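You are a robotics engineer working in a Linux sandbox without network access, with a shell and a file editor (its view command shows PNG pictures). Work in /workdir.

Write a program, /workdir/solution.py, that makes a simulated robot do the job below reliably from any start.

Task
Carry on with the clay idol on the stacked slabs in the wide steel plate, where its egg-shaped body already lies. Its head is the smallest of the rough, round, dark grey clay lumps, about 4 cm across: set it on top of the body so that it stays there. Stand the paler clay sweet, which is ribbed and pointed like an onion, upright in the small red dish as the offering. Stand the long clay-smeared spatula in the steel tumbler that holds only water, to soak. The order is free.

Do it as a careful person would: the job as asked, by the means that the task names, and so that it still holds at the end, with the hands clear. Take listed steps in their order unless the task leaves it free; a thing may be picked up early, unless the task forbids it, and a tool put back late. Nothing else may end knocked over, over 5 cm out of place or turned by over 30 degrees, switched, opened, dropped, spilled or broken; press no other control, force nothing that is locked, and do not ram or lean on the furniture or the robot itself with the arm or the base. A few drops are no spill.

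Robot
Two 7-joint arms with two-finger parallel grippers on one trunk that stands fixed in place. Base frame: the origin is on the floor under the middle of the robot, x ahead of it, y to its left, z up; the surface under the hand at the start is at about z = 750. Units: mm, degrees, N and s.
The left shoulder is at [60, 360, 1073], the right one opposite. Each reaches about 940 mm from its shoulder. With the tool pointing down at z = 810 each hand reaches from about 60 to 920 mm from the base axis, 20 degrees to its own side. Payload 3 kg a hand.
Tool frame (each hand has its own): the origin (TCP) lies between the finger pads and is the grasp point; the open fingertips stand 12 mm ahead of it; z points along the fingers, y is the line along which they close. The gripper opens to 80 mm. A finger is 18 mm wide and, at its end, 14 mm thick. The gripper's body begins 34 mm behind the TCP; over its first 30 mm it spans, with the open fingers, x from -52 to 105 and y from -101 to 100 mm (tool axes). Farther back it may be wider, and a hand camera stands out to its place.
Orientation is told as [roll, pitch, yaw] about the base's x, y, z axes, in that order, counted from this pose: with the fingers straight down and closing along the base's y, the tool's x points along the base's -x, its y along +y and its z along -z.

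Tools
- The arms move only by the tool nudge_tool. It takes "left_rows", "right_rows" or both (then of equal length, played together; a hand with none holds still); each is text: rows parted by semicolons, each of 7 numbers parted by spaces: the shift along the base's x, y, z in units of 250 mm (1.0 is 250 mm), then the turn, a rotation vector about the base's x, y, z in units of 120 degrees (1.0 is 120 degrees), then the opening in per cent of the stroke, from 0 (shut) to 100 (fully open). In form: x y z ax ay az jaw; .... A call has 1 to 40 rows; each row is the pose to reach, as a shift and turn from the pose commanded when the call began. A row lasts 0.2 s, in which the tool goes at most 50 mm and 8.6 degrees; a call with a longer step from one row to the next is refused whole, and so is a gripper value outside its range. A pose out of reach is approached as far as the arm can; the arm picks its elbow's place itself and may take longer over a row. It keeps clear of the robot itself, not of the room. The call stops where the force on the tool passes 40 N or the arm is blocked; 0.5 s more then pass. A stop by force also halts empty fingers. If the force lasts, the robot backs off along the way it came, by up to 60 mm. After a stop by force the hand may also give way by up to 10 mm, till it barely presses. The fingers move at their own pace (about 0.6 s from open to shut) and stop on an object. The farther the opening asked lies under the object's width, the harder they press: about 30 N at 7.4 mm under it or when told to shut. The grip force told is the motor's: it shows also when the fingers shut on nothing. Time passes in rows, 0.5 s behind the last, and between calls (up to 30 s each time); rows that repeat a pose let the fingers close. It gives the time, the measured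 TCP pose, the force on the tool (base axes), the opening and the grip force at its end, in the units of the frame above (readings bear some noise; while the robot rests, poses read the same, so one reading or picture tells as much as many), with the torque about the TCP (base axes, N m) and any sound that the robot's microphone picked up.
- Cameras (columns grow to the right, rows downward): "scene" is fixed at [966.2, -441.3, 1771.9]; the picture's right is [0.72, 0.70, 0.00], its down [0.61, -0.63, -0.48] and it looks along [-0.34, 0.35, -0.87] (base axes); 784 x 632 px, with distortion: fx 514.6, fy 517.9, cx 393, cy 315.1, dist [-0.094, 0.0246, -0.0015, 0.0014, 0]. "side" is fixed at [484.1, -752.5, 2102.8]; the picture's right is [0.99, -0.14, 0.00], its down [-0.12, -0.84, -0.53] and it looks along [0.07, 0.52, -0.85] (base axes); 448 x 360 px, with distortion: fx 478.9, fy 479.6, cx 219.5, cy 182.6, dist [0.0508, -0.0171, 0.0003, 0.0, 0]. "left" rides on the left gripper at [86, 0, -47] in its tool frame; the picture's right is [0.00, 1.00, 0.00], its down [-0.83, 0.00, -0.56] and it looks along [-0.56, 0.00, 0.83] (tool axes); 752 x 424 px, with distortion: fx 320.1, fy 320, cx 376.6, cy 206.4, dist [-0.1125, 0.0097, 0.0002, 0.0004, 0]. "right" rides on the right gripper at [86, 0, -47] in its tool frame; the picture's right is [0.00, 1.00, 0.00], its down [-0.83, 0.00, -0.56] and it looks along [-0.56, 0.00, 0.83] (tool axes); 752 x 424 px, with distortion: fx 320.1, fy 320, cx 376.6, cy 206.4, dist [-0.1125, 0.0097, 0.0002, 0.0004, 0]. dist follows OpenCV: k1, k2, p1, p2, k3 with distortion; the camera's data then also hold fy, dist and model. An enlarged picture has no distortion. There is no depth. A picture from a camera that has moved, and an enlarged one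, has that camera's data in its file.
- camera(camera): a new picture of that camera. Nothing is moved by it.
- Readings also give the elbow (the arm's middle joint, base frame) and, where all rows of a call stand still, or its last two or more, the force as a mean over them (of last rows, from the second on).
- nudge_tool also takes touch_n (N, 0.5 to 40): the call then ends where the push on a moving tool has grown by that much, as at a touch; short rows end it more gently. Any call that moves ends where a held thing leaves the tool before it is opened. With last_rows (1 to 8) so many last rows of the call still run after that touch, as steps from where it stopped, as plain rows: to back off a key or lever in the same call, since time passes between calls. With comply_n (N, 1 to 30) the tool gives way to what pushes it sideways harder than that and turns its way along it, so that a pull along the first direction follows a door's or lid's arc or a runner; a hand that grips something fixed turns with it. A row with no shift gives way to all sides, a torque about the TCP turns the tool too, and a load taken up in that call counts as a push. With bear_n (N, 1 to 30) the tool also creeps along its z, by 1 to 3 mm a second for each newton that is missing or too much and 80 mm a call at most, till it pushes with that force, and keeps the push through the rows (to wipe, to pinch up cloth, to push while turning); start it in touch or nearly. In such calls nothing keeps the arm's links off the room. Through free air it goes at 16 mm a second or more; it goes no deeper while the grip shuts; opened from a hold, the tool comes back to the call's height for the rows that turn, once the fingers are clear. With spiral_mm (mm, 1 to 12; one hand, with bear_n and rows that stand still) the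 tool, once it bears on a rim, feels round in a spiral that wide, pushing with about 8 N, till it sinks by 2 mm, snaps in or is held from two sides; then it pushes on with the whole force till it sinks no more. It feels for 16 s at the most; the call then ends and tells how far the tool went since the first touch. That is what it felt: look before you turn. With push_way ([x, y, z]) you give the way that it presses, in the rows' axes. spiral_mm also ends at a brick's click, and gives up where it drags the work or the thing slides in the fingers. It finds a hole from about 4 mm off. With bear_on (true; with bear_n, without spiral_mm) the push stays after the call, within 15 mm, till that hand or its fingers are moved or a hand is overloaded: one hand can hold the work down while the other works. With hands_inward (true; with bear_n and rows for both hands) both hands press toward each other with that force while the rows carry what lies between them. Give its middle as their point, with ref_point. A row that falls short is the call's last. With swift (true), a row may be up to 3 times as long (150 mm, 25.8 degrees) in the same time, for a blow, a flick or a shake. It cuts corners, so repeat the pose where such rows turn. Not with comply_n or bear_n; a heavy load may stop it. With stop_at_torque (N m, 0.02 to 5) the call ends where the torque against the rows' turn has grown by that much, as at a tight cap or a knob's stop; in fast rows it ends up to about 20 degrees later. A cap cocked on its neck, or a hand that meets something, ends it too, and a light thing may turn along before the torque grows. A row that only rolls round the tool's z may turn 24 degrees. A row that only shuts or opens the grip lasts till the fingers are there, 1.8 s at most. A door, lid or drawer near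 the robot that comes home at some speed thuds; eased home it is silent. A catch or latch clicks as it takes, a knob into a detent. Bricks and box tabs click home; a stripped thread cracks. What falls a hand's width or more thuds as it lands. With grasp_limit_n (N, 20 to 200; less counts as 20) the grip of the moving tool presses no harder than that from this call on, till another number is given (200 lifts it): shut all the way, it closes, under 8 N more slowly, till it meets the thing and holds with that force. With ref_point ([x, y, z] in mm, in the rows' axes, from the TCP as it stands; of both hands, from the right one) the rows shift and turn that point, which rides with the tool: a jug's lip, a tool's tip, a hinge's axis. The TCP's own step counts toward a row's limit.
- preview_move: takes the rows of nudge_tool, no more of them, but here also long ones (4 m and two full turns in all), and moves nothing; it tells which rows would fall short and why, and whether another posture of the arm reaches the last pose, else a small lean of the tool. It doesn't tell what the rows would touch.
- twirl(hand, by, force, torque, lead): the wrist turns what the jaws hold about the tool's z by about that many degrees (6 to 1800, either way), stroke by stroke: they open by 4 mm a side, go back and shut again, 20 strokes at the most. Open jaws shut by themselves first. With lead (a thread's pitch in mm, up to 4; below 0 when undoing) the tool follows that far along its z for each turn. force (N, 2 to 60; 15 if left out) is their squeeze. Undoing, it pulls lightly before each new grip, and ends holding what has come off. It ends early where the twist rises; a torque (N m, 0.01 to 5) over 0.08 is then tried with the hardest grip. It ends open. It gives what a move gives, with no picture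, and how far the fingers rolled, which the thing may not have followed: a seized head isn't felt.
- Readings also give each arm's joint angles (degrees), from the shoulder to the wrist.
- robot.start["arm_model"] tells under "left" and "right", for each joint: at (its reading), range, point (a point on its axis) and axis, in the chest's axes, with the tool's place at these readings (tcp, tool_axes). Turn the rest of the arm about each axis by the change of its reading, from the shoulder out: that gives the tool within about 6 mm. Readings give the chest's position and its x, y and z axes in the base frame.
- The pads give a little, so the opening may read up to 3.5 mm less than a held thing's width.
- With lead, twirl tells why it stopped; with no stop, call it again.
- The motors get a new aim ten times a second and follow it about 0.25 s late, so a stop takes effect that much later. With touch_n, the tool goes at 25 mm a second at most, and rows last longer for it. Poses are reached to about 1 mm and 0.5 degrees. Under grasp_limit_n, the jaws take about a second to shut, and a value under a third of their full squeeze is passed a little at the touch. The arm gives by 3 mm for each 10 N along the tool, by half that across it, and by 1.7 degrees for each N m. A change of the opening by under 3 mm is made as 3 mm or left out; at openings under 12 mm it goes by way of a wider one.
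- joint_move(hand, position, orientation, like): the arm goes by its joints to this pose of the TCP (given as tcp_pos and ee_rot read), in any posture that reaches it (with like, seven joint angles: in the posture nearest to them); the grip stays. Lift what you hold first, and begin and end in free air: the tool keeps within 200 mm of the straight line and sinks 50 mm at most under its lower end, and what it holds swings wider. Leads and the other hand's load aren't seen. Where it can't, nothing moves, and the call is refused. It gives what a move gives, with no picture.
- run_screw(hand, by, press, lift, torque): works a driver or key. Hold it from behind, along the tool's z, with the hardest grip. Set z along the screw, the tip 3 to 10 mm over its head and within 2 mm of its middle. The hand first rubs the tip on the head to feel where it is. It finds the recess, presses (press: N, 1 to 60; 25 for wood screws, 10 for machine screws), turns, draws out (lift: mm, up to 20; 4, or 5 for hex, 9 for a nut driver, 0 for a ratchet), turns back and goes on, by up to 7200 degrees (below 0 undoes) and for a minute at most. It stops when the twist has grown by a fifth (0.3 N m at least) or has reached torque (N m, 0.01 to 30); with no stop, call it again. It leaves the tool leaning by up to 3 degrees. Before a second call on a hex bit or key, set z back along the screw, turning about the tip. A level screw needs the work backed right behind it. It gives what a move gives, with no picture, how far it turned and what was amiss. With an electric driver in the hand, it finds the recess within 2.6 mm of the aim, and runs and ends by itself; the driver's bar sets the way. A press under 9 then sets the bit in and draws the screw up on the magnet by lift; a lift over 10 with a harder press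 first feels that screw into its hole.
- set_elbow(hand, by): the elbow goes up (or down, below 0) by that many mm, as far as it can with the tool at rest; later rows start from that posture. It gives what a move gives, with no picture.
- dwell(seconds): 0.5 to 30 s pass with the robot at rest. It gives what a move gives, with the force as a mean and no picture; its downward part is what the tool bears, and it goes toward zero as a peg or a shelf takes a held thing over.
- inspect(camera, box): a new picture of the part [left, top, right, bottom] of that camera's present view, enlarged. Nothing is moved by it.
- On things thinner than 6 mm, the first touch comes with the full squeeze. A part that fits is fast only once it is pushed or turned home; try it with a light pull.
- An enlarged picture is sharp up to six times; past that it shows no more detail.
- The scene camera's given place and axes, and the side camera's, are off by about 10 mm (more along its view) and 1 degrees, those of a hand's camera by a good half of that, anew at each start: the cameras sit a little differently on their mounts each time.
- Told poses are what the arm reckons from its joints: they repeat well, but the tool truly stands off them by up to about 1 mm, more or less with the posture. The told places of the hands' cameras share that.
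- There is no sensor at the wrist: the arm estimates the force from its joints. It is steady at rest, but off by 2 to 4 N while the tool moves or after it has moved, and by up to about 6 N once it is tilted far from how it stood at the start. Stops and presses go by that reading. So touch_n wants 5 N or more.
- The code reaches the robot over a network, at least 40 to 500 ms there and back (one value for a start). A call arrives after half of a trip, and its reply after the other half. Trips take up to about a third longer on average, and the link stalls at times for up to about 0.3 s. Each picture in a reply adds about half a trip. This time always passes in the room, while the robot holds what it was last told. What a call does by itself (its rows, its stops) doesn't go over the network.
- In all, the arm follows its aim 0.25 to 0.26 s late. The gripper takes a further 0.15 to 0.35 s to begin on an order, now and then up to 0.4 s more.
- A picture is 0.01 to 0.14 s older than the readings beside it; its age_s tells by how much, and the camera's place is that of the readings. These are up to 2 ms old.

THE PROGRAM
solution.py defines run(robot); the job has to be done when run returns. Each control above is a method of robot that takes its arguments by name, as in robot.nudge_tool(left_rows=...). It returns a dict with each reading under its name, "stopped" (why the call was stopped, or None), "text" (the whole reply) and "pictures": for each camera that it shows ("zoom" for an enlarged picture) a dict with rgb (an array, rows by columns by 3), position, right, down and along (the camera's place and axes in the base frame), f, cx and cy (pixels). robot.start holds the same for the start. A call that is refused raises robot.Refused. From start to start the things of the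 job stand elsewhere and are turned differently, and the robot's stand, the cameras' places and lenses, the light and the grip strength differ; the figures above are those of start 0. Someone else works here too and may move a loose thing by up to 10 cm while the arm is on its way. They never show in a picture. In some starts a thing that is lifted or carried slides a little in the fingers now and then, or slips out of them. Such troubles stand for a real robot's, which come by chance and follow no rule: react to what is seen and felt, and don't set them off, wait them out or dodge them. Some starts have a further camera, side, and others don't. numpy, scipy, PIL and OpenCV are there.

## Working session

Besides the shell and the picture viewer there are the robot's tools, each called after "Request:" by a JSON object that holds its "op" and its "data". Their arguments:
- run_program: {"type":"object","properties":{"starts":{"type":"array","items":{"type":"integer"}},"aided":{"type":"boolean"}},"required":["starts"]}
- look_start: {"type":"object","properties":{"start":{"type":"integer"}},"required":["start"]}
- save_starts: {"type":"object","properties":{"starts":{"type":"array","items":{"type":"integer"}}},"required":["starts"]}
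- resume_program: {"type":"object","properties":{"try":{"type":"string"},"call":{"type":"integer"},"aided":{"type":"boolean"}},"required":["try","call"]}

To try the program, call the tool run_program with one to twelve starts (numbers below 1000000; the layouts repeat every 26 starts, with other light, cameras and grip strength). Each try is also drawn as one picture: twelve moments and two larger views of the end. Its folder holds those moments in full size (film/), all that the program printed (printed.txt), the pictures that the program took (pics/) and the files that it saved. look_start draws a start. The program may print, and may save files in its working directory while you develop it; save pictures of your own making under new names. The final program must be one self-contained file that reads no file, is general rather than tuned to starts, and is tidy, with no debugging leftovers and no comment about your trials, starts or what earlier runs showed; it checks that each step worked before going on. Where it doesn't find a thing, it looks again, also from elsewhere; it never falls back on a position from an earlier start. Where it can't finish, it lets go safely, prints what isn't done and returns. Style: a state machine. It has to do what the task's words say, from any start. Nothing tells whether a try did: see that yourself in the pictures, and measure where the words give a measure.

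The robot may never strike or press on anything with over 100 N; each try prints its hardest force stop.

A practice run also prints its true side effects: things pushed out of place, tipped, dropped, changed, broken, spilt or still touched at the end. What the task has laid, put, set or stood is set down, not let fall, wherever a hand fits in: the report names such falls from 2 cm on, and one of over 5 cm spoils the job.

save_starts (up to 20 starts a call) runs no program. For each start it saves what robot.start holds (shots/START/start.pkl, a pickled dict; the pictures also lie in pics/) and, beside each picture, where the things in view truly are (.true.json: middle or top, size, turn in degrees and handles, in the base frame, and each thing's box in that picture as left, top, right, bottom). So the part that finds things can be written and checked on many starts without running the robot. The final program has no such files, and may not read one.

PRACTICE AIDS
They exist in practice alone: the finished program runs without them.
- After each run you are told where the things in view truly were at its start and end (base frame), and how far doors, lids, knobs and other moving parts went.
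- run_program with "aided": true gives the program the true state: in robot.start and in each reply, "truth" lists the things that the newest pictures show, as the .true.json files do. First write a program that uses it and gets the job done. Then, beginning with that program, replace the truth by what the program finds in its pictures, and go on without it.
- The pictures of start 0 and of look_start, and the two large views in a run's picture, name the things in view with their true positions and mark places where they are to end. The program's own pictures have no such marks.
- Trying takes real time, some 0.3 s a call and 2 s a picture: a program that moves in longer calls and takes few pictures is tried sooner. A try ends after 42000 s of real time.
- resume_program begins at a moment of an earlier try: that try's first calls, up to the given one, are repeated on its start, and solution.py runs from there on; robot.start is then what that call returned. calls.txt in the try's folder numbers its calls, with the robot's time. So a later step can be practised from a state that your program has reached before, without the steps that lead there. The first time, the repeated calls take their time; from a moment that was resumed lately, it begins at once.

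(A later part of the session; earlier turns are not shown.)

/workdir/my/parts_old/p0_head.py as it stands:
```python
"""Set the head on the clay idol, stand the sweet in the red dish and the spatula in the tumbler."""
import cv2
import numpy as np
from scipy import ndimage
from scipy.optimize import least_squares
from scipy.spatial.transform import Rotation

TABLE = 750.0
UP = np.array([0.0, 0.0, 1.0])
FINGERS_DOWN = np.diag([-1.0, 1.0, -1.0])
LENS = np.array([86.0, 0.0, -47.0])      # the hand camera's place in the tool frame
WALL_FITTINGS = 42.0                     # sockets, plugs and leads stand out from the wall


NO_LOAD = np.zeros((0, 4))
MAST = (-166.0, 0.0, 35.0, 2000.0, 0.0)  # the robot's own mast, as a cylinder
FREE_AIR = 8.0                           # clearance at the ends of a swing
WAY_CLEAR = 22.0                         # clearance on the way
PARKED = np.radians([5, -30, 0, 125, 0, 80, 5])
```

Request:
{"op": "run_program", "data": {"starts": [8,1,0,5,6], "aided": true}}

```text
start 8: the program ran to its end; ended at 229 s after 150 calls; force stops 0; side effects: none; picture: runs/012_start8/film.png
truly, at the start (base frame, mm): small stock lump middle [395.0, -20.0, 766.0]; clay ball middle [680.0, 56.0, 797.0]; dry clay modak middle [392.0, 38.0, 772.0], turned -172.0 degrees; red diya top [428.0, -433.0, 756.0], turned 30.0 degrees; clay spatula middle [448.0, 488.0, 765.0], turned -110.0 degrees; rinsing tumbler middle [383.0, -99.0, 799.0], turned -81.0 degrees; yellow flower bunch middle [759.0, 471.0, 1105.0], turned -90.0 degrees; small steel bowl middle [618.0, 348.0, 768.0], turned -90.0 degrees; tall vase middle [759.0, 488.0, 963.0], turned -90.0 degrees; string lights lead middle [378.0, 585.0, 1170.0]; string lights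 plug middle [300.0, 585.0, 1110.0], turned 0.0 degrees; newspaper sheet middle [625.0, -295.0, 750.0], its own corners [[482.0, -142.0, 750.0], [499.0, -462.0, 751.0], [768.0, -448.0, 750.0], [751.0, -128.0, 751.0]], 100% lying open; small clay slab middle [680.0, 56.0, 774.0]; large clay slab middle [682.0, 74.0, 761.0]; wide steel plate middle [671.0, 76.0, 759.0], turned -90.0 degrees; clay scrap middle [818.0, 309.0, 757.0]
truly, at the end (base frame, mm): small stock lump middle [395.0, -20.0, 766.0]; clay ball middle [680.0, 56.0, 797.0]; dry clay modak middle [396.0, 37.0, 772.0], turned -114.0 degrees; red diya top [428.0, -433.0, 756.0], turned 30.0 degrees; clay spatula middle [448.0, 488.0, 765.0], turned -110.0 degrees; rinsing tumbler middle [380.0, -101.0, 799.0], turned -77.0 degrees; wide steel plate middle [671.0, 76.0, 759.0], turned -90.0 degrees; small clay slab middle [680.0, 56.0, 774.0]; large clay slab middle [682.0, 74.0, 761.0]; small steel bowl middle [618.0, 348.0, 768.0], turned -90.0 degrees; newspaper sheet middle [625.0, -295.0, 750.0], its own corners [[482.0, -142.0, 750.0], [499.0, -462.0, 751.0], [768.0, -448.0, 750.0], [751.0, -128.0, 751.0]], 100% lying open

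start 1: the program ran to its end; ended at 218 s after 150 calls; force stops 0; side effects: modak tipped; picture: runs/012_start1/film.png
truly, at the start (base frame, mm): small stock lump middle [445.0, -20.0, 766.0]; clay ball middle [730.0, 56.0, 797.0]; dry clay modak middle [350.0, -45.0, 772.0], turned -12.0 degrees; red diya top [487.0, -474.0, 756.0], turned -2.0 degrees; clay spatula middle [349.0, 208.0, 765.0], turned -95.0 degrees; rinsing tumbler middle [408.0, -139.0, 799.0], turned -105.0 degrees; small steel bowl middle [668.0, 348.0, 768.0], turned -90.0 degrees; small clay slab middle [730.0, 56.0, 774.0]; large clay slab middle [732.0, 74.0, 761.0]; yellow flower bunch middle [809.0, 471.0, 1105.0], turned -90.0 degrees; wide steel plate middle [721.0, 75.0, 759.0], turned -90.0 degrees; red lamp dish middle [487.0, -474.0, 762.0], turned -2.0 degrees; tall vase middle [809.0, 488.0, 963.0], turned -90.0 degrees; newspaper sheet middle [675.0, -295.0, 750.0], its own corners [[532.0, -142.0, 750.0], [548.0, -462.0, 751.0], [818.0, -448.0, 750.0], [801.0, -128.0, 751.0]], 100% lying open; clay scrap middle [868.0, 309.0, 757.0]; wheel head middle [680.0, -575.0, 815.0], turned to 0.0 degrees (shut 0.0, open 360.0)
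truly, at the end (base frame, mm): small stock lump middle [445.0, -20.0, 766.0]; clay ball middle [730.0, 56.0, 797.0]; dry clay modak middle [387.0, 14.0, 763.0], turned -69.0 degrees; red diya top [487.0, -474.0, 756.0], turned -2.0 degrees; clay spatula middle [349.0, 208.0, 765.0], turned -95.0 degrees; rinsing tumbler middle [408.0, -139.0, 799.0], turned -105.0 degrees; string lights lead middle [428.0, 585.0, 1170.0]; string lights plug middle [350.0, 585.0, 1110.0], turned 0.0 degrees; socket switch middle [350.0, 583.0, 1022.0], turned to 8.0 degrees (shut -8.0, open 8.0); yellow flower bunch middle [809.0, 471.0, 1105.0], turned -90.0 degrees; small clay slab middle [730.0, 56.0, 774.0]; wide steel plate middle [721.0, 75.0, 759.0], turned -90.0 degrees; large clay slab middle [732.0, 74.0, 761.0]; newspaper sheet middle [675.0, -295.0, 750.0], its own corners [[532.0, -142.0, 750.0], [548.0, -462.0, 751.0], [818.0, -448.0, 750.0], [801.0, -128.0, 751.0]], 100% lying open
truly, parts that move: wheel head turns from 0 (shut) to 360 (open) degrees: 0 at the start, 0 to 0 on the way, 0 at the end; socket switch turns from -8 (shut) to 8 (open) degrees: 8 at the start, 8 to 8 on the way, 8 at the end

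start 0: the program ran to its end; ended at 37 s after 31 calls; force stops 0; side effects: modak tipped; picture: runs/012_start0/film.png
truly, at the start (base frame, mm): small stock lump middle [445.0, -70.0, 766.0]; clay ball middle [730.0, 6.0, 797.0]; dry clay modak middle [360.0, 118.0, 772.0], turned 121.0 degrees; red diya top [379.0, -317.0, 756.0], turned 121.0 degrees; clay spatula middle [410.0, 381.0, 765.0], turned 133.0 degrees; rinsing tumbler middle [468.0, -138.0, 799.0], turned -2.0 degrees; yellow flower bunch middle [809.0, 421.0, 1105.0], turned -90.0 degrees; small steel bowl middle [668.0, 298.0, 768.0], turned -90.0 degrees; string lights lead middle [428.0, 535.0, 1170.0]; tall vase middle [809.0, 438.0, 963.0], turned -90.0 degrees; newspaper sheet middle [675.0, -345.0, 750.0], its own corners [[532.0, -192.0, 750.0], [549.0, -512.0, 751.0], [818.0, -498.0, 750.0], [801.0, -178.0, 751.0]], 100% lying open; red lamp dish middle [379.0, -317.0, 762.0], turned 121.0 degrees; socket switch middle [350.0, 533.0, 1022.0], turned to 8.0 degrees (shut -8.0, open 8.0); small clay slab middle [730.0, 6.0, 774.0]; large clay slab middle [732.0, 24.0, 761.0]; wide steel plate middle [721.0, 26.0, 759.0], turned -90.0 degrees
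truly, at the end (base frame, mm): small stock lump middle [445.0, -70.0, 766.0]; clay ball middle [730.0, 6.0, 797.0]; dry clay modak middle [330.0, 77.0, 763.0], turned 153.0 degrees; red diya top [379.0, -317.0, 756.0], turned 121.0 degrees; clay spatula middle [410.0, 381.0, 765.0], turned 133.0 degrees; rinsing tumbler middle [468.0, -138.0, 799.0], turned -2.0 degrees; small steel bowl middle [668.0, 298.0, 768.0], turned -90.0 degrees; wide steel plate middle [721.0, 26.0, 759.0], turned -90.0 degrees; large clay slab middle [732.0, 24.0, 761.0]; small clay slab middle [730.0, 6.0, 774.0]; red lamp dish middle [379.0, -317.0, 762.0], turned 121.0 degrees
truly, parts that move: socket switch turns from -8 (shut) to 8 (open) degrees: 8 at the start, 8 to 8 on the way, 8 at the end

start 5: the program ran to its end; ended at 40 s after 31 calls; force stops 0; side effects: modak tipped; picture: runs/012_start5/film.png
truly, at the start (base frame, mm): small stock lump middle [445.0, -20.0, 766.0]; clay ball middle [730.0, 56.0, 797.0]; dry clay modak middle [360.0, 130.0, 772.0], turned -6.0 degrees; red diya top [470.0, -356.0, 756.0], turned -119.0 degrees; clay spatula middle [484.0, 283.0, 765.0], turned -90.0 degrees; rinsing tumbler middle [388.0, -95.0, 799.0], turned -110.0 degrees; yellow flower bunch middle [809.0, 471.0, 1105.0], turned -90.0 degrees; tall vase middle [809.0, 488.0, 963.0], turned -90.0 degrees; small steel bowl middle [668.0, 348.0, 768.0], turned -90.0 degrees; string lights lead middle [428.0, 585.0, 1170.0]; string lights plug middle [350.0, 585.0, 1110.0], turned 0.0 degrees; socket switch middle [350.0, 583.0, 1022.0], turned to 8.0 degrees (shut -8.0, open 8.0); newspaper sheet middle [675.0, -295.0, 750.0], its own corners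 [[532.0, -142.0, 750.0], [548.0, -462.0, 751.0], [818.0, -448.0, 750.0], [801.0, -128.0, 751.0]], 100% lying open; clay scrap middle [868.0, 309.0, 757.0]; red lamp dish middle [470.0, -356.0, 762.0], turned -119.0 degrees; large clay slab middle [732.0, 74.0, 761.0]
truly, at the end (base frame, mm): small stock lump middle [445.0, -20.0, 766.0]; clay ball middle [730.0, 56.0, 797.0]; dry clay modak middle [390.0, 180.0, 763.0], turned -60.0 degrees; red diya top [470.0, -356.0, 756.0], turned -119.0 degrees; clay spatula middle [484.0, 283.0, 765.0], turned -90.0 degrees; rinsing tumbler middle [388.0, -95.0, 799.0], turned -110.0 degrees; wide steel plate middle [721.0, 75.0, 759.0], turned -90.0 degrees; small steel bowl middle [668.0, 348.0, 768.0], turned -90.0 degrees; small clay slab middle [730.0, 56.0, 774.0]; large clay slab middle [732.0, 74.0, 761.0]
truly, parts that move: socket switch turns from -8 (shut) to 8 (open) degrees: 8 at the start, 8 to 8 on the way, 8 at the end

start 6: the program ran to its end; ended at 170 s after 132 calls; force stops 0; side effects: none; picture: runs/012_start6/film.png
truly, at the start (base frame, mm): small stock lump middle [445.0, -70.0, 766.0]; clay ball middle [730.0, 6.0, 797.0]; dry clay modak middle [279.0, -15.0, 772.0], turned 34.0 degrees; red diya top [494.0, -397.0, 756.0], turned -90.0 degrees; clay spatula middle [447.0, 397.0, 765.0], turned 146.0 degrees; rinsing tumbler middle [299.0, -345.0, 799.0], turned 26.0 degrees; yellow flower bunch middle [809.0, 421.0, 1105.0], turned -90.0 degrees; small steel bowl middle [668.0, 298.0, 768.0], turned -90.0 degrees; tall vase middle [809.0, 438.0, 963.0], turned -90.0 degrees; small clay slab middle [730.0, 6.0, 774.0]; large clay slab middle [732.0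, 24.0, 761.0]; wide steel plate middle [721.0, 25.0, 759.0], turned -90.0 degrees; red lamp dish middle [494.0, -397.0, 762.0], turned -90.0 degrees; string lights lead middle [428.0, 535.0, 1170.0]; clay scrap middle [868.0, 259.0, 757.0]; string lights plug middle [350.0, 535.0, 1110.0], turned 0.0 degrees
truly, at the end (base frame, mm): small stock lump middle [445.0, -70.0, 766.0]; clay ball middle [730.0, 6.0, 797.0]; dry clay modak middle [275.0, -3.0, 772.0], turned -7.0 degrees; red diya top [494.0, -397.0, 756.0], turned -90.0 degrees; clay spatula middle [447.0, 397.0, 765.0], turned 146.0 degrees; rinsing tumbler middle [299.0, -345.0, 799.0], turned 26.0 degrees; string lights lead middle [428.0, 535.0, 1170.0]; string lights plug middle [350.0, 535.0, 1110.0], turned 0.0 degrees; left table drawer middle [470.0, 90.0, 646.0], slid to 0.0 (shut 0.0, open 320.0); socket switch middle [350.0, 533.0, 1022.0], turned to 8.0 degrees (shut -8.0, open 8.0); yellow flower bunch middle [809.0, 421.0, 1105.0], turned -90.0 degrees
truly, parts that move: socket switch turns from -8 (shut) to 8 (open) degrees: 8 at the start, 8 to 8 on the way, 8 at the end; left table drawer slides from 0 (shut) to 320 (open) mm: 0 at the start, 0 to 0 on the way, 0 at the end
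```

```bash
cd /workdir; for s in 8 1 0 5 6; do echo == $s; cat runs/012_start$s/res.txt | tr -d "(),'"; done; grep -A16 -m1 "touch_n" runs/012_start8/log.txt | cut -c1-220 | head -30
```

```text
== 8
air True array[ 345. -122.  951.]
air True array[ 344. -123.  952.]
9.5 -0.1 36.5 21.4 inhand [0.5 0.9 -0.8] 1 moved 1 tilt 0
13 -2.9 36.0 22.4 inhand [2.2 0.2 2.0] 0 moved 1 tilt 0
15.5 4.1 30.5 22.3 LOST
9.5 2.0 37.0 22.2 inhand [-2.9 0.0 -1.3] 0 moved 0 tilt 0
13 3.0 36.2 21.9 inhand [-2.8 0.6 2.2] 0 moved 0 tilt 0
15.5 4.0 31.5 25.4 LOST
9.5 -4.3 36.0 20.9 inhand [4.0 0.2 -0.9] 0 moved 5 tilt 0
13 2.8 34.8 21.7 inhand [-2.6 0.5 2.9] 0 moved 0 tilt 0
15.5 3.5 34.2 24.3 LOST
9.5 -2.2 37.2 22.1 inhand [2.2 0.2 -0.3] 0 moved 0 tilt 0
13 -4.2 37.2 22.2 inhand [3.5 -0.0 2.6] 0 moved 1 tilt 0
15.5 1.1 31.5 21.5 LOST
9.5 -1.4 35.5 26.4 inhand [0.8 0.3 -1.3] 0 moved 0 tilt 0
13 2.1 37.0 21.8 inhand [-2.1 -0.1 2.2] 1 moved 1 tilt 0
15.5 1.2 34.0 23.9 LOST
== 1
air False array[ 344. -123.  918.]
air False array[ 344. -123.  918.]
9.5 0.7 35.0 23.1 inhand [-0.1 0.2 -1.0] 0 moved 1 tilt 0
13 3.1 37.2 22.8 inhand [-3.0 -0.2 2.0] 0 moved 0 tilt 0
15.5 -3.4 30.8 23.0 LOST
9.5 4.3 35.0 22.9 inhand [-3.5 0.1 -0.8] 0 moved 0 tilt 0
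13 0.6 34.7 22.5 inhand [-0.8 0.7 2.1] 0 moved 1 tilt 0
15.5 0.1 32.5 21.3 LOST
9.5 -3.8 37.0 22.7 inhand [4.1 -0.2 -1.6] 0 moved 0 tilt 0
13 -2.5 36.1 22.6 inhand [1.2 0.5 2.3] 0 moved 0 tilt 0
15.5 -0.7 30.8 22.7 LOST
9.5 2.9 37.0 22.5 inhand [-2.9 0.9 -0.2] 0 moved 0 tilt 0
13 -0.4 37.0 22.9 inhand [0.3 0.4 2.1] 0 moved 0 tilt 0
15.5 2.6 33.9 22.8 LOST
9.5 -0.3 37.0 22.2 inhand [0.3 0.5 -0.3] 0 moved 0 tilt 0
13 -0.5 37.2 22.8 inhand [-0.4 0.1 3.0] 0 moved 1 tilt 0
15.5 1.0 32.2 22.4 LOST
== 0
9.5 3.9 36.1 23.6 inhand [-3.9 0.6 -0.9] 0 moved 1 tilt 0
13 -0.3 36.2 23.1 inhand [0.5 0.5 2.7] 0 moved 1 tilt 0
15.5 -2.2 32.6 22.3 LOST
== 5
9.5 -0.4 35.5 22.9 inhand [0.3 0.4 -1.5] 0 moved 1 tilt 0
13 -1.6 34.8 22.3 inhand [2.3 -0.2 2.9] 1 moved 0 tilt 0
15.5 3.9 32.9 22.7 LOST
== 6
9.5 1.7 36.2 25.9 inhand [-1.7 0.5 -0.6] 0 moved 0 tilt 0
13 1.6 34.7 25.9 inhand [-1.6 0.5 1.8] 0 moved 1 tilt 0
15.5 0.7 30.2 26.0 LOST
9.5 -4.3 36.5 26.3 inhand [4.9 1.0 -1.8] 0 moved 0 tilt 0
13 2.6 36.9 25.3 inhand [-2.0 0.8 2.8] 0 moved 0 tilt 0
15.5 -1.9 29.9 25.8 LOST
9.5 1.1 34.9 25.9 inhand [-1.0 0.2 -1.9] 0 moved 1 tilt 0
13 3.4 34.7 26.2 inhand [-3.9 0.2 2.3] 0 moved 0 tilt 0
15.5 4.4 28.6 26.3 LOST
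9.5 0.6 36.7 25.2 inhand [-0.7 0.4 -1.2] 0 moved 1 tilt 0
13 3.9 36.5 26.2 inhand [-3.9 0.1 2.1] 0 moved 1 tilt 0
15.5 -2.9 31.0 26.1 LOST
9.5 4.0 36.5 26.4 inhand [-4.3 0.8 -0.5] 0 moved 0 tilt 0
13 0.7 34.7 26.3 inhand [-1.6 0.7 2.9] 0 moved 4 tilt 0
15.5 -0.6 28.6 25.2 LOST
11.1 nudge left [344.6, -122.5, 950.9] [-3.4, -84.8, -146.6] F [2.4, 0.5, 2.9] w 80.0 0.1 {'touch_n': 8} STOP stopped in row 10 (left hand): the force on the tool changed by as much as was asked; the commanded pose now l
t: 11.1
left_tcp_pos: [344.6, -122.5, 950.9]
left_ee_rot: [-3.4, -84.8, -146.6]
left_contact_force: [2.4, 0.5, 2.9]
left_torque: [-0.12, -0.1, -0.06]
left_width: 80.0
left_grip_force: 0.1
left_joint angles: [-22.5, 74.9, 72.7, 113.0, 13.0, 63.3, -111.2]
left_elbow: [378.0, 405.8, 1132.1]
right_tcp_pos: [467.1, -324.0, 1238.5]
right_ee_rot: [0.5, -4.7, -0.1]
right_contact_force: [0.8, 0.3, -0.4]
right_torque: [-0.06, 0.0, 0.03]
right_width: 80.0
right_grip_force: 0.1
right_joint angles: [4.0, -29.8, 0.8, 124.8, 0.5, 80.3, 4.7]
```

```bash
cd /workdir; ls; ls my my/parts; wc -l my/parts/*; cat my/build.sh
```

```text
__pycache__
my
pics
runs
shots
solution.py
start0
my:
a.png
ba.py
bias.pkl
build.sh
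camu.py
dev.py
e1.py
e2.py
e3.py
e4.py
e4b.py
e5.py
e6.py
e7.py
ed.py
keys.py
kin0.py
lib.py
lib0.py
m0.png
m1.png
m2.png
mont.py
ov.py
parts
parts_old
sh.py
summ.py
summ2.py
t1.py
t2.py
t3.py
t4.py
t5.py
t6.py
t7.py
t8.py
x1.py

my/parts:
p0_head.py
p1_kin.py
p2_hand.py
p3_sight.py
p4_scene.py
p5_errands.py
p6_job.py
   40 my/parts/p0_head.py
  243 my/parts/p1_kin.py
  320 my/parts/p2_hand.py
  438 my/parts/p3_sight.py
  242 my/parts/p4_scene.py
  284 my/parts/p5_errands.py
  200 my/parts/p6_job.py
 1767 total
#!/bin/bash
cd /workdir; cat my/parts/p[0-9]_*.py > solution.py; [ "$1" = dev ] && cat my/dev.py >> solution.py; python -m py_compile solution.py && wc -l solution.py
```

```bash
cd /workdir; cat my/parts/p0_head.py my/parts/p1*.py
```

```text
"""Set the head on the clay idol, stand the sweet in the red dish and the spatula in the tumbler.

A state machine (Job) surveys the table with the hand cameras and then runs three errands, each as
approach, grasp, carry, set down and verify. A step that does not work out leads to a fresh look.
Lengths are in mm, angles in degrees; joint postures are in radians.
"""
from collections import Counter
from typing import NamedTuple

import cv2
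import numpy as np
from scipy import ndimage
from scipy.optimize import minimize
from scipy.sparse.csgraph import dijkstra
from scipy.spatial.transform import Rotation

TABLE = 750.0
UP = np.array([0.0, 0.0, 1.0])
YAWS = range(-180, 180, 15)

FINGERS_DOWN = np.diag([-1.0, 1.0, -1.0])
LENS = np.array([86.0, 0.0, -47.0])      # the hand camera's nominal place in the tool frame
LENS_PITCH = 34.0                        # how far it looks in toward the fingers
PAD_EDGE = np.array([8.75, 0.0, 8.3])    # the far edge of the dark finger pads, as it sees it
PAD_THICKNESS = 9.3
PARKED = np.radians([5, -30, 0, 125, 0, 80, 5])
MAST = (-166.0, 0.0, 35.0, 2000.0, 0.0)  # the robot's own mast, as a cylinder
NO_LOAD = np.zeros((0, 4))

WALL_FITTINGS = 42.0                     # sockets, plugs and leads stand out from the wall
SWING_FLOOR = TABLE + 100                # fast moves stay above all loose things
FREE_AIR = 8.0                           # clearance at the ends of a swing
WAY_CLEAR = 22.0                         # clearance on the way
TOUCH = 8.0                              # N at which a guarded move ends


class Setback(Exception):
    """A step did not work out; the state machine looks again and goes on from there."""


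# --------------------------------------------------------------------------- geometry

def unit(v):
    v = np.asarray(v, float)
    return v / np.linalg.norm(v, axis=-1, keepdims=True)


def turn(axis, degrees):
    return Rotation.from_rotvec(unit(axis) * degrees, degrees=True).as_matrix()


def heading(degrees):
    return np.array([np.cos(np.radians(degrees)), np.sin(np.radians(degrees)), 0.0])


def bearing(v):
    return float(np.degrees(np.arctan2(v[1], v[0])))


def tilt(v):
    """Angle between a direction and the vertical."""
    return float(np.degrees(np.arccos(np.clip(unit(v)[2], -1, 1))))


def at(point, z):
    return np.array([point[0], point[1], z], float)


def apart(a, b):
    """Distance as seen from above."""
    return float(np.hypot(a[0] - b[0], a[1] - b[1]))


def ramp(value, zero, one):
    return np.clip((value - zero) / (one - zero), 0, 1)


def attitude(yaw, lean=0.0):
    """Tool axes for a yaw; a positive lean points the fingers toward the camera's side."""
    return turn(UP, yaw) @ turn([0, 1, 0], lean) @ FINGERS_DOWN


class Pose(NamedTuple):
    place: np.ndarray
    axes: np.ndarray = np.eye(3)

    def apply(self, points):
        return self.place + np.asarray(points, float) @ self.axes.T

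    def __matmul__(self, inner):
        return Pose(self.apply(inner.place), self.axes @ inner.axes)

    def inverse(self):
        return Pose(-self.place @ self.axes, self.axes.T)

    def shifted(self, by):
        return Pose(self.place + by, self.axes)

    def yawed(self, by):
        return Pose(self.place, turn(UP, by) @ self.axes)

    def backed(self, by):
        """Drawn back along its own z."""
        return self.shifted(-by * self.axes[:, 2])

    def at_height(self, z):
        return Pose(at(self.place, z), self.axes)


def stack(poses):
    return Pose(np.array([pose.place for pose in poses]), np.array([pose.axes for pose in poses]))


def between(start, end):
    """Stacked poses in small steps along straight lines from stacked starts to stacked ends."""
    twist = Rotation.from_matrix(end.axes @ start.axes.transpose(0, 2, 1)).as_rotvec()
    shift = end.place - start.place
    steps = int(max(np.linalg.norm(shift, axis=1).max() / 20,
                    np.linalg.norm(twist, axis=1).max() / 0.1)) + 1
    return [Pose(start.place + shift * s, Rotation.from_rotvec(twist * s).as_matrix() @ start.axes)
            for s in np.arange(1, steps + 1) / steps]


# --------------------------------------------------------------------------- arm and room models

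def finger_balls(opening):
    """Balls (x, y, z, radius) in the tool frame that cover the fingers."""
    balls = []
    for side in (-1, 1):
        balls += [(x, side * (opening / 2 + 7), z, 7) for x in (-3, 3) for z in (5, -6)]
        balls += [(0, side * (opening / 2 + 15), z, 11) for z in (-19, -31)]
    return np.array(balls, float)


def gripper_balls(outward):
    """The same for the gripper's body, its camera and the flange."""
    balls = [(0, y, -72, 30) for y in np.linspace(-73, 73, 5)]
    balls += [(92, 0, -60, 21), (65, 0, -80, 13), (45, 0, -95, 13),
              (0, 0, -125, 46), (0, 60 * outward, -128, 32)]
    for side in (-1, 1):
        balls += [(13 * side, y, -42, 8) for y in np.linspace(-93, 93, 11)]
        balls += [(-44, 13 * side, z, 8) for z in (-42, -68)]
        balls += [(97, 11 * side, -44, 10), (104, 11 * side, -60, 10), (75, 11 * side, -58, 10)]
    return np.array(balls, float) + [0, 0, 0, 4]


def fingertip_drop(axes):
    """How far the fingertips hang below the TCP."""
    return 12 * abs(axes[2, 2]) + 9 * abs(axes[2, 0])


def post_gap(centres, radii, post):
    """Distance of balls from an upright cylinder (x, y, radius, top, bottom)."""
    x, y, radius, top, bottom = post
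    across = np.hypot(centres[..., 0] - x, centres[..., 1] - y) - radius
    return prism_gap(across, np.maximum(centres[..., 2] - top, bottom - centres[..., 2])) - radii


def prism_gap(across, along):
    outside = np.hypot(np.maximum(across, 0), np.maximum(along, 0))
    return outside + np.minimum(np.maximum(across, along), 0)


class Chain:
    """Kinematics of one arm, for many postures at once."""

    def __init__(self, start, side):
        model = start["arm_model"][side]
        chest = np.array(start["chest position"])
        self.outward = 1 if side == "left" else -1
        self.zero = np.radians(model["at"])
        self.limits = np.radians(model["range"]) + np.radians([5, -5])
        self.limits[3] = np.clip(self.limits[3], *np.radians([38, 163]))
        self.points = np.array(model["point"]) + chest
        self.axes = unit(model["axis"])
        self.tool = Pose(np.array(model["tcp"]) + chest, np.array(model["tool_axes"]).T)
        self.shoulder = self.points[0]
        self.cross = np.array([np.cross(np.eye(3), axis) for axis in self.axes])
        self.link_of, self.link_balls = self._link_balls()

    def _link_balls(self):
        shoulder, upper, elbow, wrist = self.points[[1, 2, 3, 5]]
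        fore = self.axes[4] * np.sign(self.axes[4] @ (wrist - elbow))
        inward = -self.outward * self.axes[5] * np.sign(self.axes[5][1])
        balls = [(2, shoulder + (upper - shoulder) * s, 70) for s in (0.5, 0.75)]
        balls += [(3, elbow + self.axes[3] * s, 68) for s in (-55, 0, 55)]
        balls += [(4, wrist - fore * s, 70) for s in (340, 280, 220)]
        balls += [(4, wrist - fore * s + inward * 80, 50) for s in (160, 110, 60)]
        balls += [(4, wrist + inward * 75, 65), (5, wrist, 65)]
        balls += [(5, self.tool.backed(s).place, 58) for s in (170, 210, 250)]
        return np.array([b[0] for b in balls]), np.array([[*b[1], b[2]] for b in balls])

    def links(self, q):
        """Turn and shift of every link from where it stood at the model's readings."""
        d = (q - self.zero)[:, :, None, None]
        own = np.eye(3) + np.sin(d) * self.cross + (1 - np.cos(d)) * (self.cross @ self.cross)
        move = self.points - np.einsum("nkij,kj->nki", own, self.points)
        for k in range(1, 7):
            move[:, k] = move[:, k - 1] + np.einsum("nij,nj->ni", own[:, k - 1], move[:, k])
            own[:, k] = own[:, k - 1] @ own[:, k]
        return own, move

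    def poses(self, q):
        turns, shifts = self.links(q)
        return Pose(turns[:, 6] @ self.tool.place + shifts[:, 6], turns[:, 6] @ self.tool.axes)

    def pose(self, posture):
        return Pose(*(part[0] for part in self.poses(posture[None])))

    def balls(self, q, carried):
        """Centres and radii of the balls on the links, followed by those riding on the tool."""
        turns, shifts = self.links(q)
        arm = np.einsum("nkij,kj->nki", turns[:, self.link_of], self.link_balls[:, :3])
        tool = self.tool.apply(carried[:, :3]) @ turns[:, 6].transpose(0, 2, 1)
        centres = np.concatenate([arm + shifts[:, self.link_of], tool + shifts[:, 6:]], axis=1)
        return centres, np.r_[self.link_balls[:, 3], carried[:, 3]]

    def solve(self, q, goal, steps):
        """Least joint motion toward the poses, as the arm does it. Tells which were reached."""
        for _ in range(steps):
            turns, shifts = self.links(q)
            tcp = turns[:, 6] @ self.tool.place + shifts[:, 6]
            spin = np.einsum("nkij,kj->nki", turns, self.axes)
            pivots = np.einsum("nkij,kj->nki", turns, self.points) + shifts
            rows = np.concatenate([np.cross(spin, tcp[:, None] - pivots) / 1000, spin], axis=2)
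            twist = Rotation.from_matrix(goal.axes @ (turns[:, 6] @ self.tool.axes).transpose(0, 2, 1))
            error = np.concatenate([(goal.place - tcp) / 1000, twist.as_rotvec()], axis=1)
            gram = rows.transpose(0, 2, 1) @ rows + 1e-4 * np.eye(6)
            step = (rows @ np.linalg.solve(gram, error[:, :, None]))[:, :, 0]
            step /= np.maximum(1, np.abs(step).max(axis=1, keepdims=True) / 0.35)
            q = np.clip(q + step, *self.limits.T)
        return q, np.abs(error).max(axis=1) < 5e-4

    def seeds(self, place):
        """Postures with the elbow up, swung to either side, that face the place."""
        facing = -self.outward * bearing(place - self.shoulder)
        return np.radians([[facing - 0.75 * swing, 20, swing, 115, 0, 50, roll]
                           for swing in (-75, -45, -20, 0, 20, 45, 75) for roll in (-130, 30)])

    def strain(self, q):
        """A cost for postures near a joint's limit or with a twisted or locked wrist."""
        slack = np.minimum(q - self.limits[:, 0], self.limits[:, 1] - q)
        near = ramp(slack, np.radians(15), 0)
        locked = np.abs(np.sin(q[:, 4])) * np.exp(-(q[:, 5] / 0.45) ** 2)
        return 1.5 * (near ** 2).sum(axis=1) + 0.5 * locked + 0.3 * np.abs(q[:, 4])


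class Room:
    """What the arms have to keep clear of: the side wall, known things and unknown clutter."""

    CLUTTER_TOP = TABLE + 75

    def __init__(self):
        self.wall = np.inf
        self.edge = 0.0
        self.posts = {}
        self.clutter = None

    def put(self, name, cylinders):
        """A cylinder is x, y, radius, top and, if it does not stand on the table, bottom."""
        self.posts[name] = [(*cylinder, 0.0)[:5] for cylinder in cylinders]

    def drop(self, name):
        self.posts.pop(name, None)

    def gaps(self, centres, radii, ignore=()):
        """Each ball's distance to the nearest of the known things and the wall."""
        fittings = 4 + (WALL_FITTINGS - 4) * ramp(centres[..., 2] + radii, TABLE + 100, TABLE + 230)
        gap = self.wall - fittings - centres[..., 1] - radii
        for name, posts in self.posts.items():
            if name not in ignore:
                for post in posts:
                    gap = np.minimum(gap, post_gap(centres, radii, post))
        return gap

    def clutter_gaps(self, centres, radii):
        """The same for whatever else covers the table; its height is only a guess."""
        if self.clutter is None:
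            return np.full(centres.shape[:-1], np.inf)
        grid, distance = self.clutter
        return prism_gap(grid.read(distance, centres), centres[..., 2] - self.CLUTTER_TOP) - radii
```

```bash
cd /workdir; cat my/parts/p2*.py
```

```text
# --------------------------------------------------------------------------- motion

class Way(NamedTuple):
    """A pose to swing to, followed by poses that are reached in straight lines."""
    cost: float
    poses: list


class Setting(NamedTuple):
    """What a move is planned with; None stands for how things are now."""
    opening: float = None
    load: np.ndarray = None
    ignore: tuple = ()
    beside: np.ndarray = None            # the other arm's posture


class Hand:
    """One arm with its gripper and camera."""

    def __init__(self, rig, side):
        self.rig, self.side, self.room = rig, side, rig.room
        self.chain = Chain(rig.reply, side)
        self.gripper = gripper_balls(self.chain.outward)
        self.other = None
        self.load = NO_LOAD
        self.opening = min(80.0, self.width)
        self.pose = self.measured()
        self.mount = None                # the camera's shift and roll on its mount

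    # readings

    def read(self, name):
        return self.rig.reply[f"{self.side}_{name}"]

    @property
    def posture(self):
        return np.radians(self.read("joint angles"))

    @property
    def width(self):
        return self.read("width")

    @property
    def squeeze(self):
        return self.read("grip_force")

    def measured(self):
        axes = Rotation.from_euler("xyz", self.read("ee_rot"), degrees=True).as_matrix()
        return Pose(np.array(self.read("tcp_pos"), float), axes @ FINGERS_DOWN)

    # planning

    def carried(self, setting=Setting()):
        """The balls that ride on the tool."""
        opening = self.opening if setting.opening is None else setting.opening
        if len(self.load) and setting.opening is None:
            opening = self.width + 4
        return np.vstack([finger_balls(opening), self.gripper,
                          self.load if setting.load is None else setting.load])

    def body(self, posture=None):
        """Centres and radii of the balls that cover the whole arm."""
        centres, radii = self.chain.balls((self.posture if posture is None else posture)[None],
                                          self.carried())
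        return centres[0], radii

    def clearance(self, q, setting=Setting(), floor=TABLE):
        """For each posture, how far the arm and its load are from touching anything."""
        centres, radii = self.chain.balls(q, self.carried(setting))
        gap = np.minimum(self.room.gaps(centres, radii, setting.ignore), centres[..., 2] - radii - floor)
        gap = np.minimum(gap, post_gap(centres, radii, MAST))
        for hand in (self, self.other):
            column = (*hand.chain.shoulder[:2], 100, hand.chain.shoulder[2] + 70, 0)
            gap[:, 8:] = np.minimum(gap[:, 8:], post_gap(centres[:, 8:], radii[8:], column))
        for centre, radius in zip(*self.other.body(setting.beside)):
            if radius > 20:
                gap = np.minimum(gap, np.linalg.norm(centres - centre, axis=2) - radii - radius - 35)
        tool = slice(len(self.chain.link_of), None)
        for k in range(7):
            reach = np.linalg.norm(centres[:, tool] - centres[:, k:k + 1], axis=2)
            gap[:, tool] = np.minimum(gap[:, tool], reach - radii[tool] - radii[k])
        return gap.min(axis=1)

    def follow(self, q, start, end, setting):
        """Predict straight tool moves: the last postures and the least clearance on the way."""
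        least = np.full(len(q), np.inf)
        for step in between(start, end):
            q, reached = self.chain.solve(q, step, 4)
            least = np.minimum(least, np.where(reached, self.clearance(q, setting), -np.inf))
        return q, least

    def crowding(self, ways, setting):
        """A cost for ways that end with the tool close to things; infinite where it would touch."""
        carried = self.carried(setting)
        ends = stack([way.poses[-1] for way in ways])
        centres = carried[:, :3] @ ends.axes.transpose(0, 2, 1) + ends.place[:, None]
        gap = self.room.gaps(centres, carried[:, 3], setting.ignore).min(axis=1)
        clutter = self.room.clutter_gaps(centres, carried[:, 3]).min(axis=1)
        free = (gap >= 0) & ((centres[..., 2] - carried[:, 3]).min(axis=1) >= TABLE)
        return np.where(free, 3 * ramp(gap, 25, 0) ** 2 + 3 * ramp(clutter, 10, -30), np.inf)

    def rank(self, ways, setting=Setting()):
        """Yield the ways that are free, the best first, each with the posture for its first pose."""
        costs = np.array([way.cost for way in ways]) + self.crowding(ways, setting)
        order = np.argsort(costs)[:np.isfinite(costs).sum()]
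        for batch in (order[k:k + 40] for k in range(0, len(order), 40)):
            seeds = [np.vstack([self.chain.seeds(ways[k].poses[0].place), self.posture]) for k in batch]
            which = np.repeat(batch, len(seeds[0]))
            first, reached = self.chain.solve(np.vstack(seeds), stack([ways[k].poses[0] for k in which]), 24)
            first, which = first[reached], which[reached]
            free = self.clearance(first, setting._replace(ignore=())) >= FREE_AIR
            first, which = first[free], which[free]
            if not len(first):
                continue
            q, strain = first, self.chain.strain(first)
            stages = [stack(poses) for poses in zip(*(ways[k].poses for k in which))]
            for start, end in zip(stages, stages[1:]):
                q, gap = self.follow(q, start, end, setting)
                strain = np.where(gap >= 0, np.maximum(strain, self.chain.strain(q)), np.inf)
            total = costs[which] + strain + 0.15 * np.abs(first - self.posture).sum(axis=1)
            best = np.argsort(total)[:np.isfinite(total).sum()]
            for k in best[np.sort(np.unique(which[best], return_index=True)[1])]:
                yield ways[which[k]], first[k]

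    def can_do(self, ways, setting=Setting()):
        return next(self.rank(ways, setting), None) is not None

    def can_glide(self, poses, setting=Setting(), slack=2):
        q = self.posture[None]
        for start, end in zip([self.pose, *poses], poses):
            q, gap = self.follow(q, stack([start]), stack([end]), setting)
            if gap[0] < -slack:
                return False
        return True

    def margin(self, q):
        """Clearance for swings. A load is kept over the table and away from the open tumbler."""
        gap = self.clearance(q, floor=SWING_FLOOR)
        if len(self.load):
            tcp = self.chain.poses(q).place
            gap = np.minimum(gap, tcp[:, 0] - self.room.edge - 15)
            for x, y, radius, *_ in self.room.posts.get("tumbler", []):
                gap = np.minimum(gap, np.hypot(tcp[:, 0] - x, tcp[:, 1] - y) - radius)
        return gap

    def route(self, goal):
        """Postures that lead to the goal through free air by plain joint moves, or None."""
        ends = np.array([self.posture, goal])
        end_margins = self.margin(ends)

        def allowed(q):
            away = np.abs(q[:, None] - ends).max(axis=2)
            return self.margin(q) >= np.minimum((end_margins - 2 + 40 * away).min(axis=1), WAY_CLEAR)

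        def free(a, b):
            return allowed(np.linspace(a, b, int(np.abs(b - a).max() / 0.03) + 2)).all()

        if free(*ends):
            return [goal]
        line = np.linspace(*ends, 7)
        shifts = [(0, 0, z) for z in (30, 70, 130, 220)]
        shifts += [(x, y, 30) for x in (-90, 0, 90) for y in (-70, 0, 70)]
        near = [self.chain.solve(line, self.chain.poses(line).shifted(np.array(by)), 10)[0] for by in shifts]
        dice = np.random.default_rng(0)
        far = line[dice.integers(7, size=500)] + dice.normal(0, 0.5, (500, 7))
        nodes = np.clip(np.vstack([*near, far]), *self.chain.limits.T)
        nodes = np.vstack([ends, nodes[allowed(nodes)][:220]])
        costs = np.linalg.norm((nodes[:, None] - nodes) * [1, 1.3, 1, 1, 0.6, 0.6, 0.3], axis=2) + 0.2
        tried = set()
        for _ in range(400):
            previous = dijkstra(costs, indices=0, return_predecessors=True)[1]
            path = [1]
            while path[0] > 0:
                path.insert(0, previous[path[0]])
            if path[0] < 0:
                break
            for a, b in zip(path, path[1:]):
                if (a, b) not in tried and not free(nodes[a], nodes[b]):
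                    costs[a, b] = costs[b, a] = np.inf
                    break
                tried.add((a, b))
            else:
                return nodes[path[1:]]
        return None

    # moving

    def try_to_go(self, ways, setting=Setting()):
        """Swing to the first pose of the best way that can be reached. Gives that way, or None."""
        for _, (way, posture) in zip(range(6), self.rank(ways, setting)):
            if self.travel(posture):
                return way
        return None

    def go(self, ways, setting=Setting()):
        """The same with the other arm out of the way; this has to succeed."""
        self.other.park()
        way = self.try_to_go(ways, setting)
        if way is None:
            raise Setback(f"the {self.side} arm finds no free way")
        return way

    def travel(self, goal):
        for _ in range(3):
            path = self.route(goal)
            if path is None:
                return False
            if all(self.swing(posture) for posture in path):
                return True
        return False

    def swing(self, goal):
        """Go to a posture in a straight line of the joints. Tells whether it got there."""
        start = self.posture
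        parts = int(np.abs(goal - start).max() / np.radians(75)) + 1
        for posture in np.linspace(start, goal, parts + 1)[1:]:
            pose = self.chain.pose(posture)
            angles = Rotation.from_matrix(pose.axes @ FINGERS_DOWN).as_euler("xyz", degrees=True)
            try:
                stopped = self.rig.call("joint_move", hand=self.side, position=pose.place.tolist(),
                                        orientation=angles.tolist(), like=np.degrees(posture).tolist())
            except self.rig.robot.Refused:
                return False
            self.pose = self.measured() if stopped else pose
            if stopped:
                raise Setback(stopped)
            if np.linalg.norm(self.body()[0] - self.body(posture)[0], axis=1).max() > 45:
                return False
        return True

    def glide(self, pose=None, opening=None, pace=25.0, rest=0, **limits):
        """Move the tool in a straight line, by `pace` mm a row. Gives the reason of a stop."""
        pose = self.pose if pose is None else pose
        self.opening = self.opening if opening is None else float(np.clip(opening, 0, 80))
        shift = pose.place - self.pose.place
        twist = Rotation.from_matrix(pose.axes @ self.pose.axes.T).as_rotvec(degrees=True)
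        count = min(int(max(np.linalg.norm(shift) / pace, np.linalg.norm(twist) / 6)) + 1, 40 - rest)
        shares = [k / count for k in range(1, count + 1)] + [1.0] * rest
        rows = [(*shift * s / 250, *twist * s / 120, self.opening / 0.8) for s in shares]
        text = "; ".join(" ".join(f"{value:.5f}" for value in row) for row in rows)
        stopped = self.rig.call("nudge_tool", **{f"{self.side}_rows": text}, **limits)
        self.pose = self.measured() if stopped else pose
        return stopped

    def move(self, pose, **options):
        """A straight move that has to reach its end."""
        stopped = self.glide(pose, **options)
        if stopped:
            raise Setback(stopped)

    def creep(self, pose):
        """The same among things: slowly, and only as far as nothing is touched."""
        self.move(pose, pace=5, touch_n=TOUCH)

    def withdraw(self, along):
        """Draw back along the fingers, then rise till the hand is above the loose things."""
        carried = self.carried()
        for distance in (along, along / 2, 0):
            back = self.pose.backed(distance)
            lowest = (back.apply(carried[:, :3])[:, 2] - carried[:, 3]).min()
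            poses = [back, back.shifted(max(SWING_FLOOR + FREE_AIR + 4 - lowest, 0) * UP)]
            if not distance or self.can_glide(poses, Setting(ignore=tuple(self.room.posts)), slack=6):
                for pose in poses:
                    if np.linalg.norm(pose.place - self.pose.place) > 1:
                        self.move(pose, pace=15)
                return

    def park(self):
        """Fold the arm up over its own shoulder, out of the other one's way."""
        if np.abs(self.posture - PARKED).max() < 0.1 or self.travel(PARKED):
            return
        if not (self.other.travel(PARKED) and self.travel(PARKED)):
            raise Setback(f"the {self.side} arm cannot get out of the way")

    # seeing

    def look(self):
        return self.view("camera", self.side)

    def zoom(self, view, point, radius):
        """An enlarged picture of what lies within a radius of the point."""
        half = radius * view.scale(point) * np.array([1.77, 1.0])
        size = np.array(view.rgb.shape[1::-1])
        half *= min(1.0, (size / 2 / half).min())
        middle = np.clip(view.pixels(point), half, size - half)
        box = [int(value) for value in (*middle - half, *middle + half)]
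        return self.view("inspect", "zoom", view.table, box=box)

    def view(self, control, key, table=None, **arguments):
        self.rig.call(control, camera=self.side, **arguments)
        tool = self.measured()
        own = np.vstack([finger_balls(self.width) + [0, 0, 0, 3], self.load + [0, 0, 0, 7]])
        blockers = np.vstack([np.c_[tool.apply(own[:, :3]), own[:, 3]], np.c_[self.other.body()]])
        view = View(self.rig.reply["pictures"][key], tool, self.width, blockers, table)
        if self.mount is not None:
            view.seat(self.mount)
        return view


class Rig:
    """The robot's controls, its latest readings and the room."""

    def __init__(self, robot):
        self.robot = robot
        self.reply = robot.start
        self.room = Room()
        self.left, self.right = Hand(self, "left"), Hand(self, "right")
        self.left.other, self.right.other = self.right, self.left
        self.hands = (self.left, self.right)
        centres, radii = self.left.body()
        self.room.wall = (centres[:, 1] + radii).max() + WALL_FITTINGS + WAY_CLEAR

    def call(self, control, **arguments):
        self.reply = {**self.reply, **getattr(self.robot, control)(**arguments)}
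        return self.reply["stopped"]

    def nearest_first(self, point):
        return sorted(self.hands, key=lambda hand: apart(hand.chain.shoulder, point))
```

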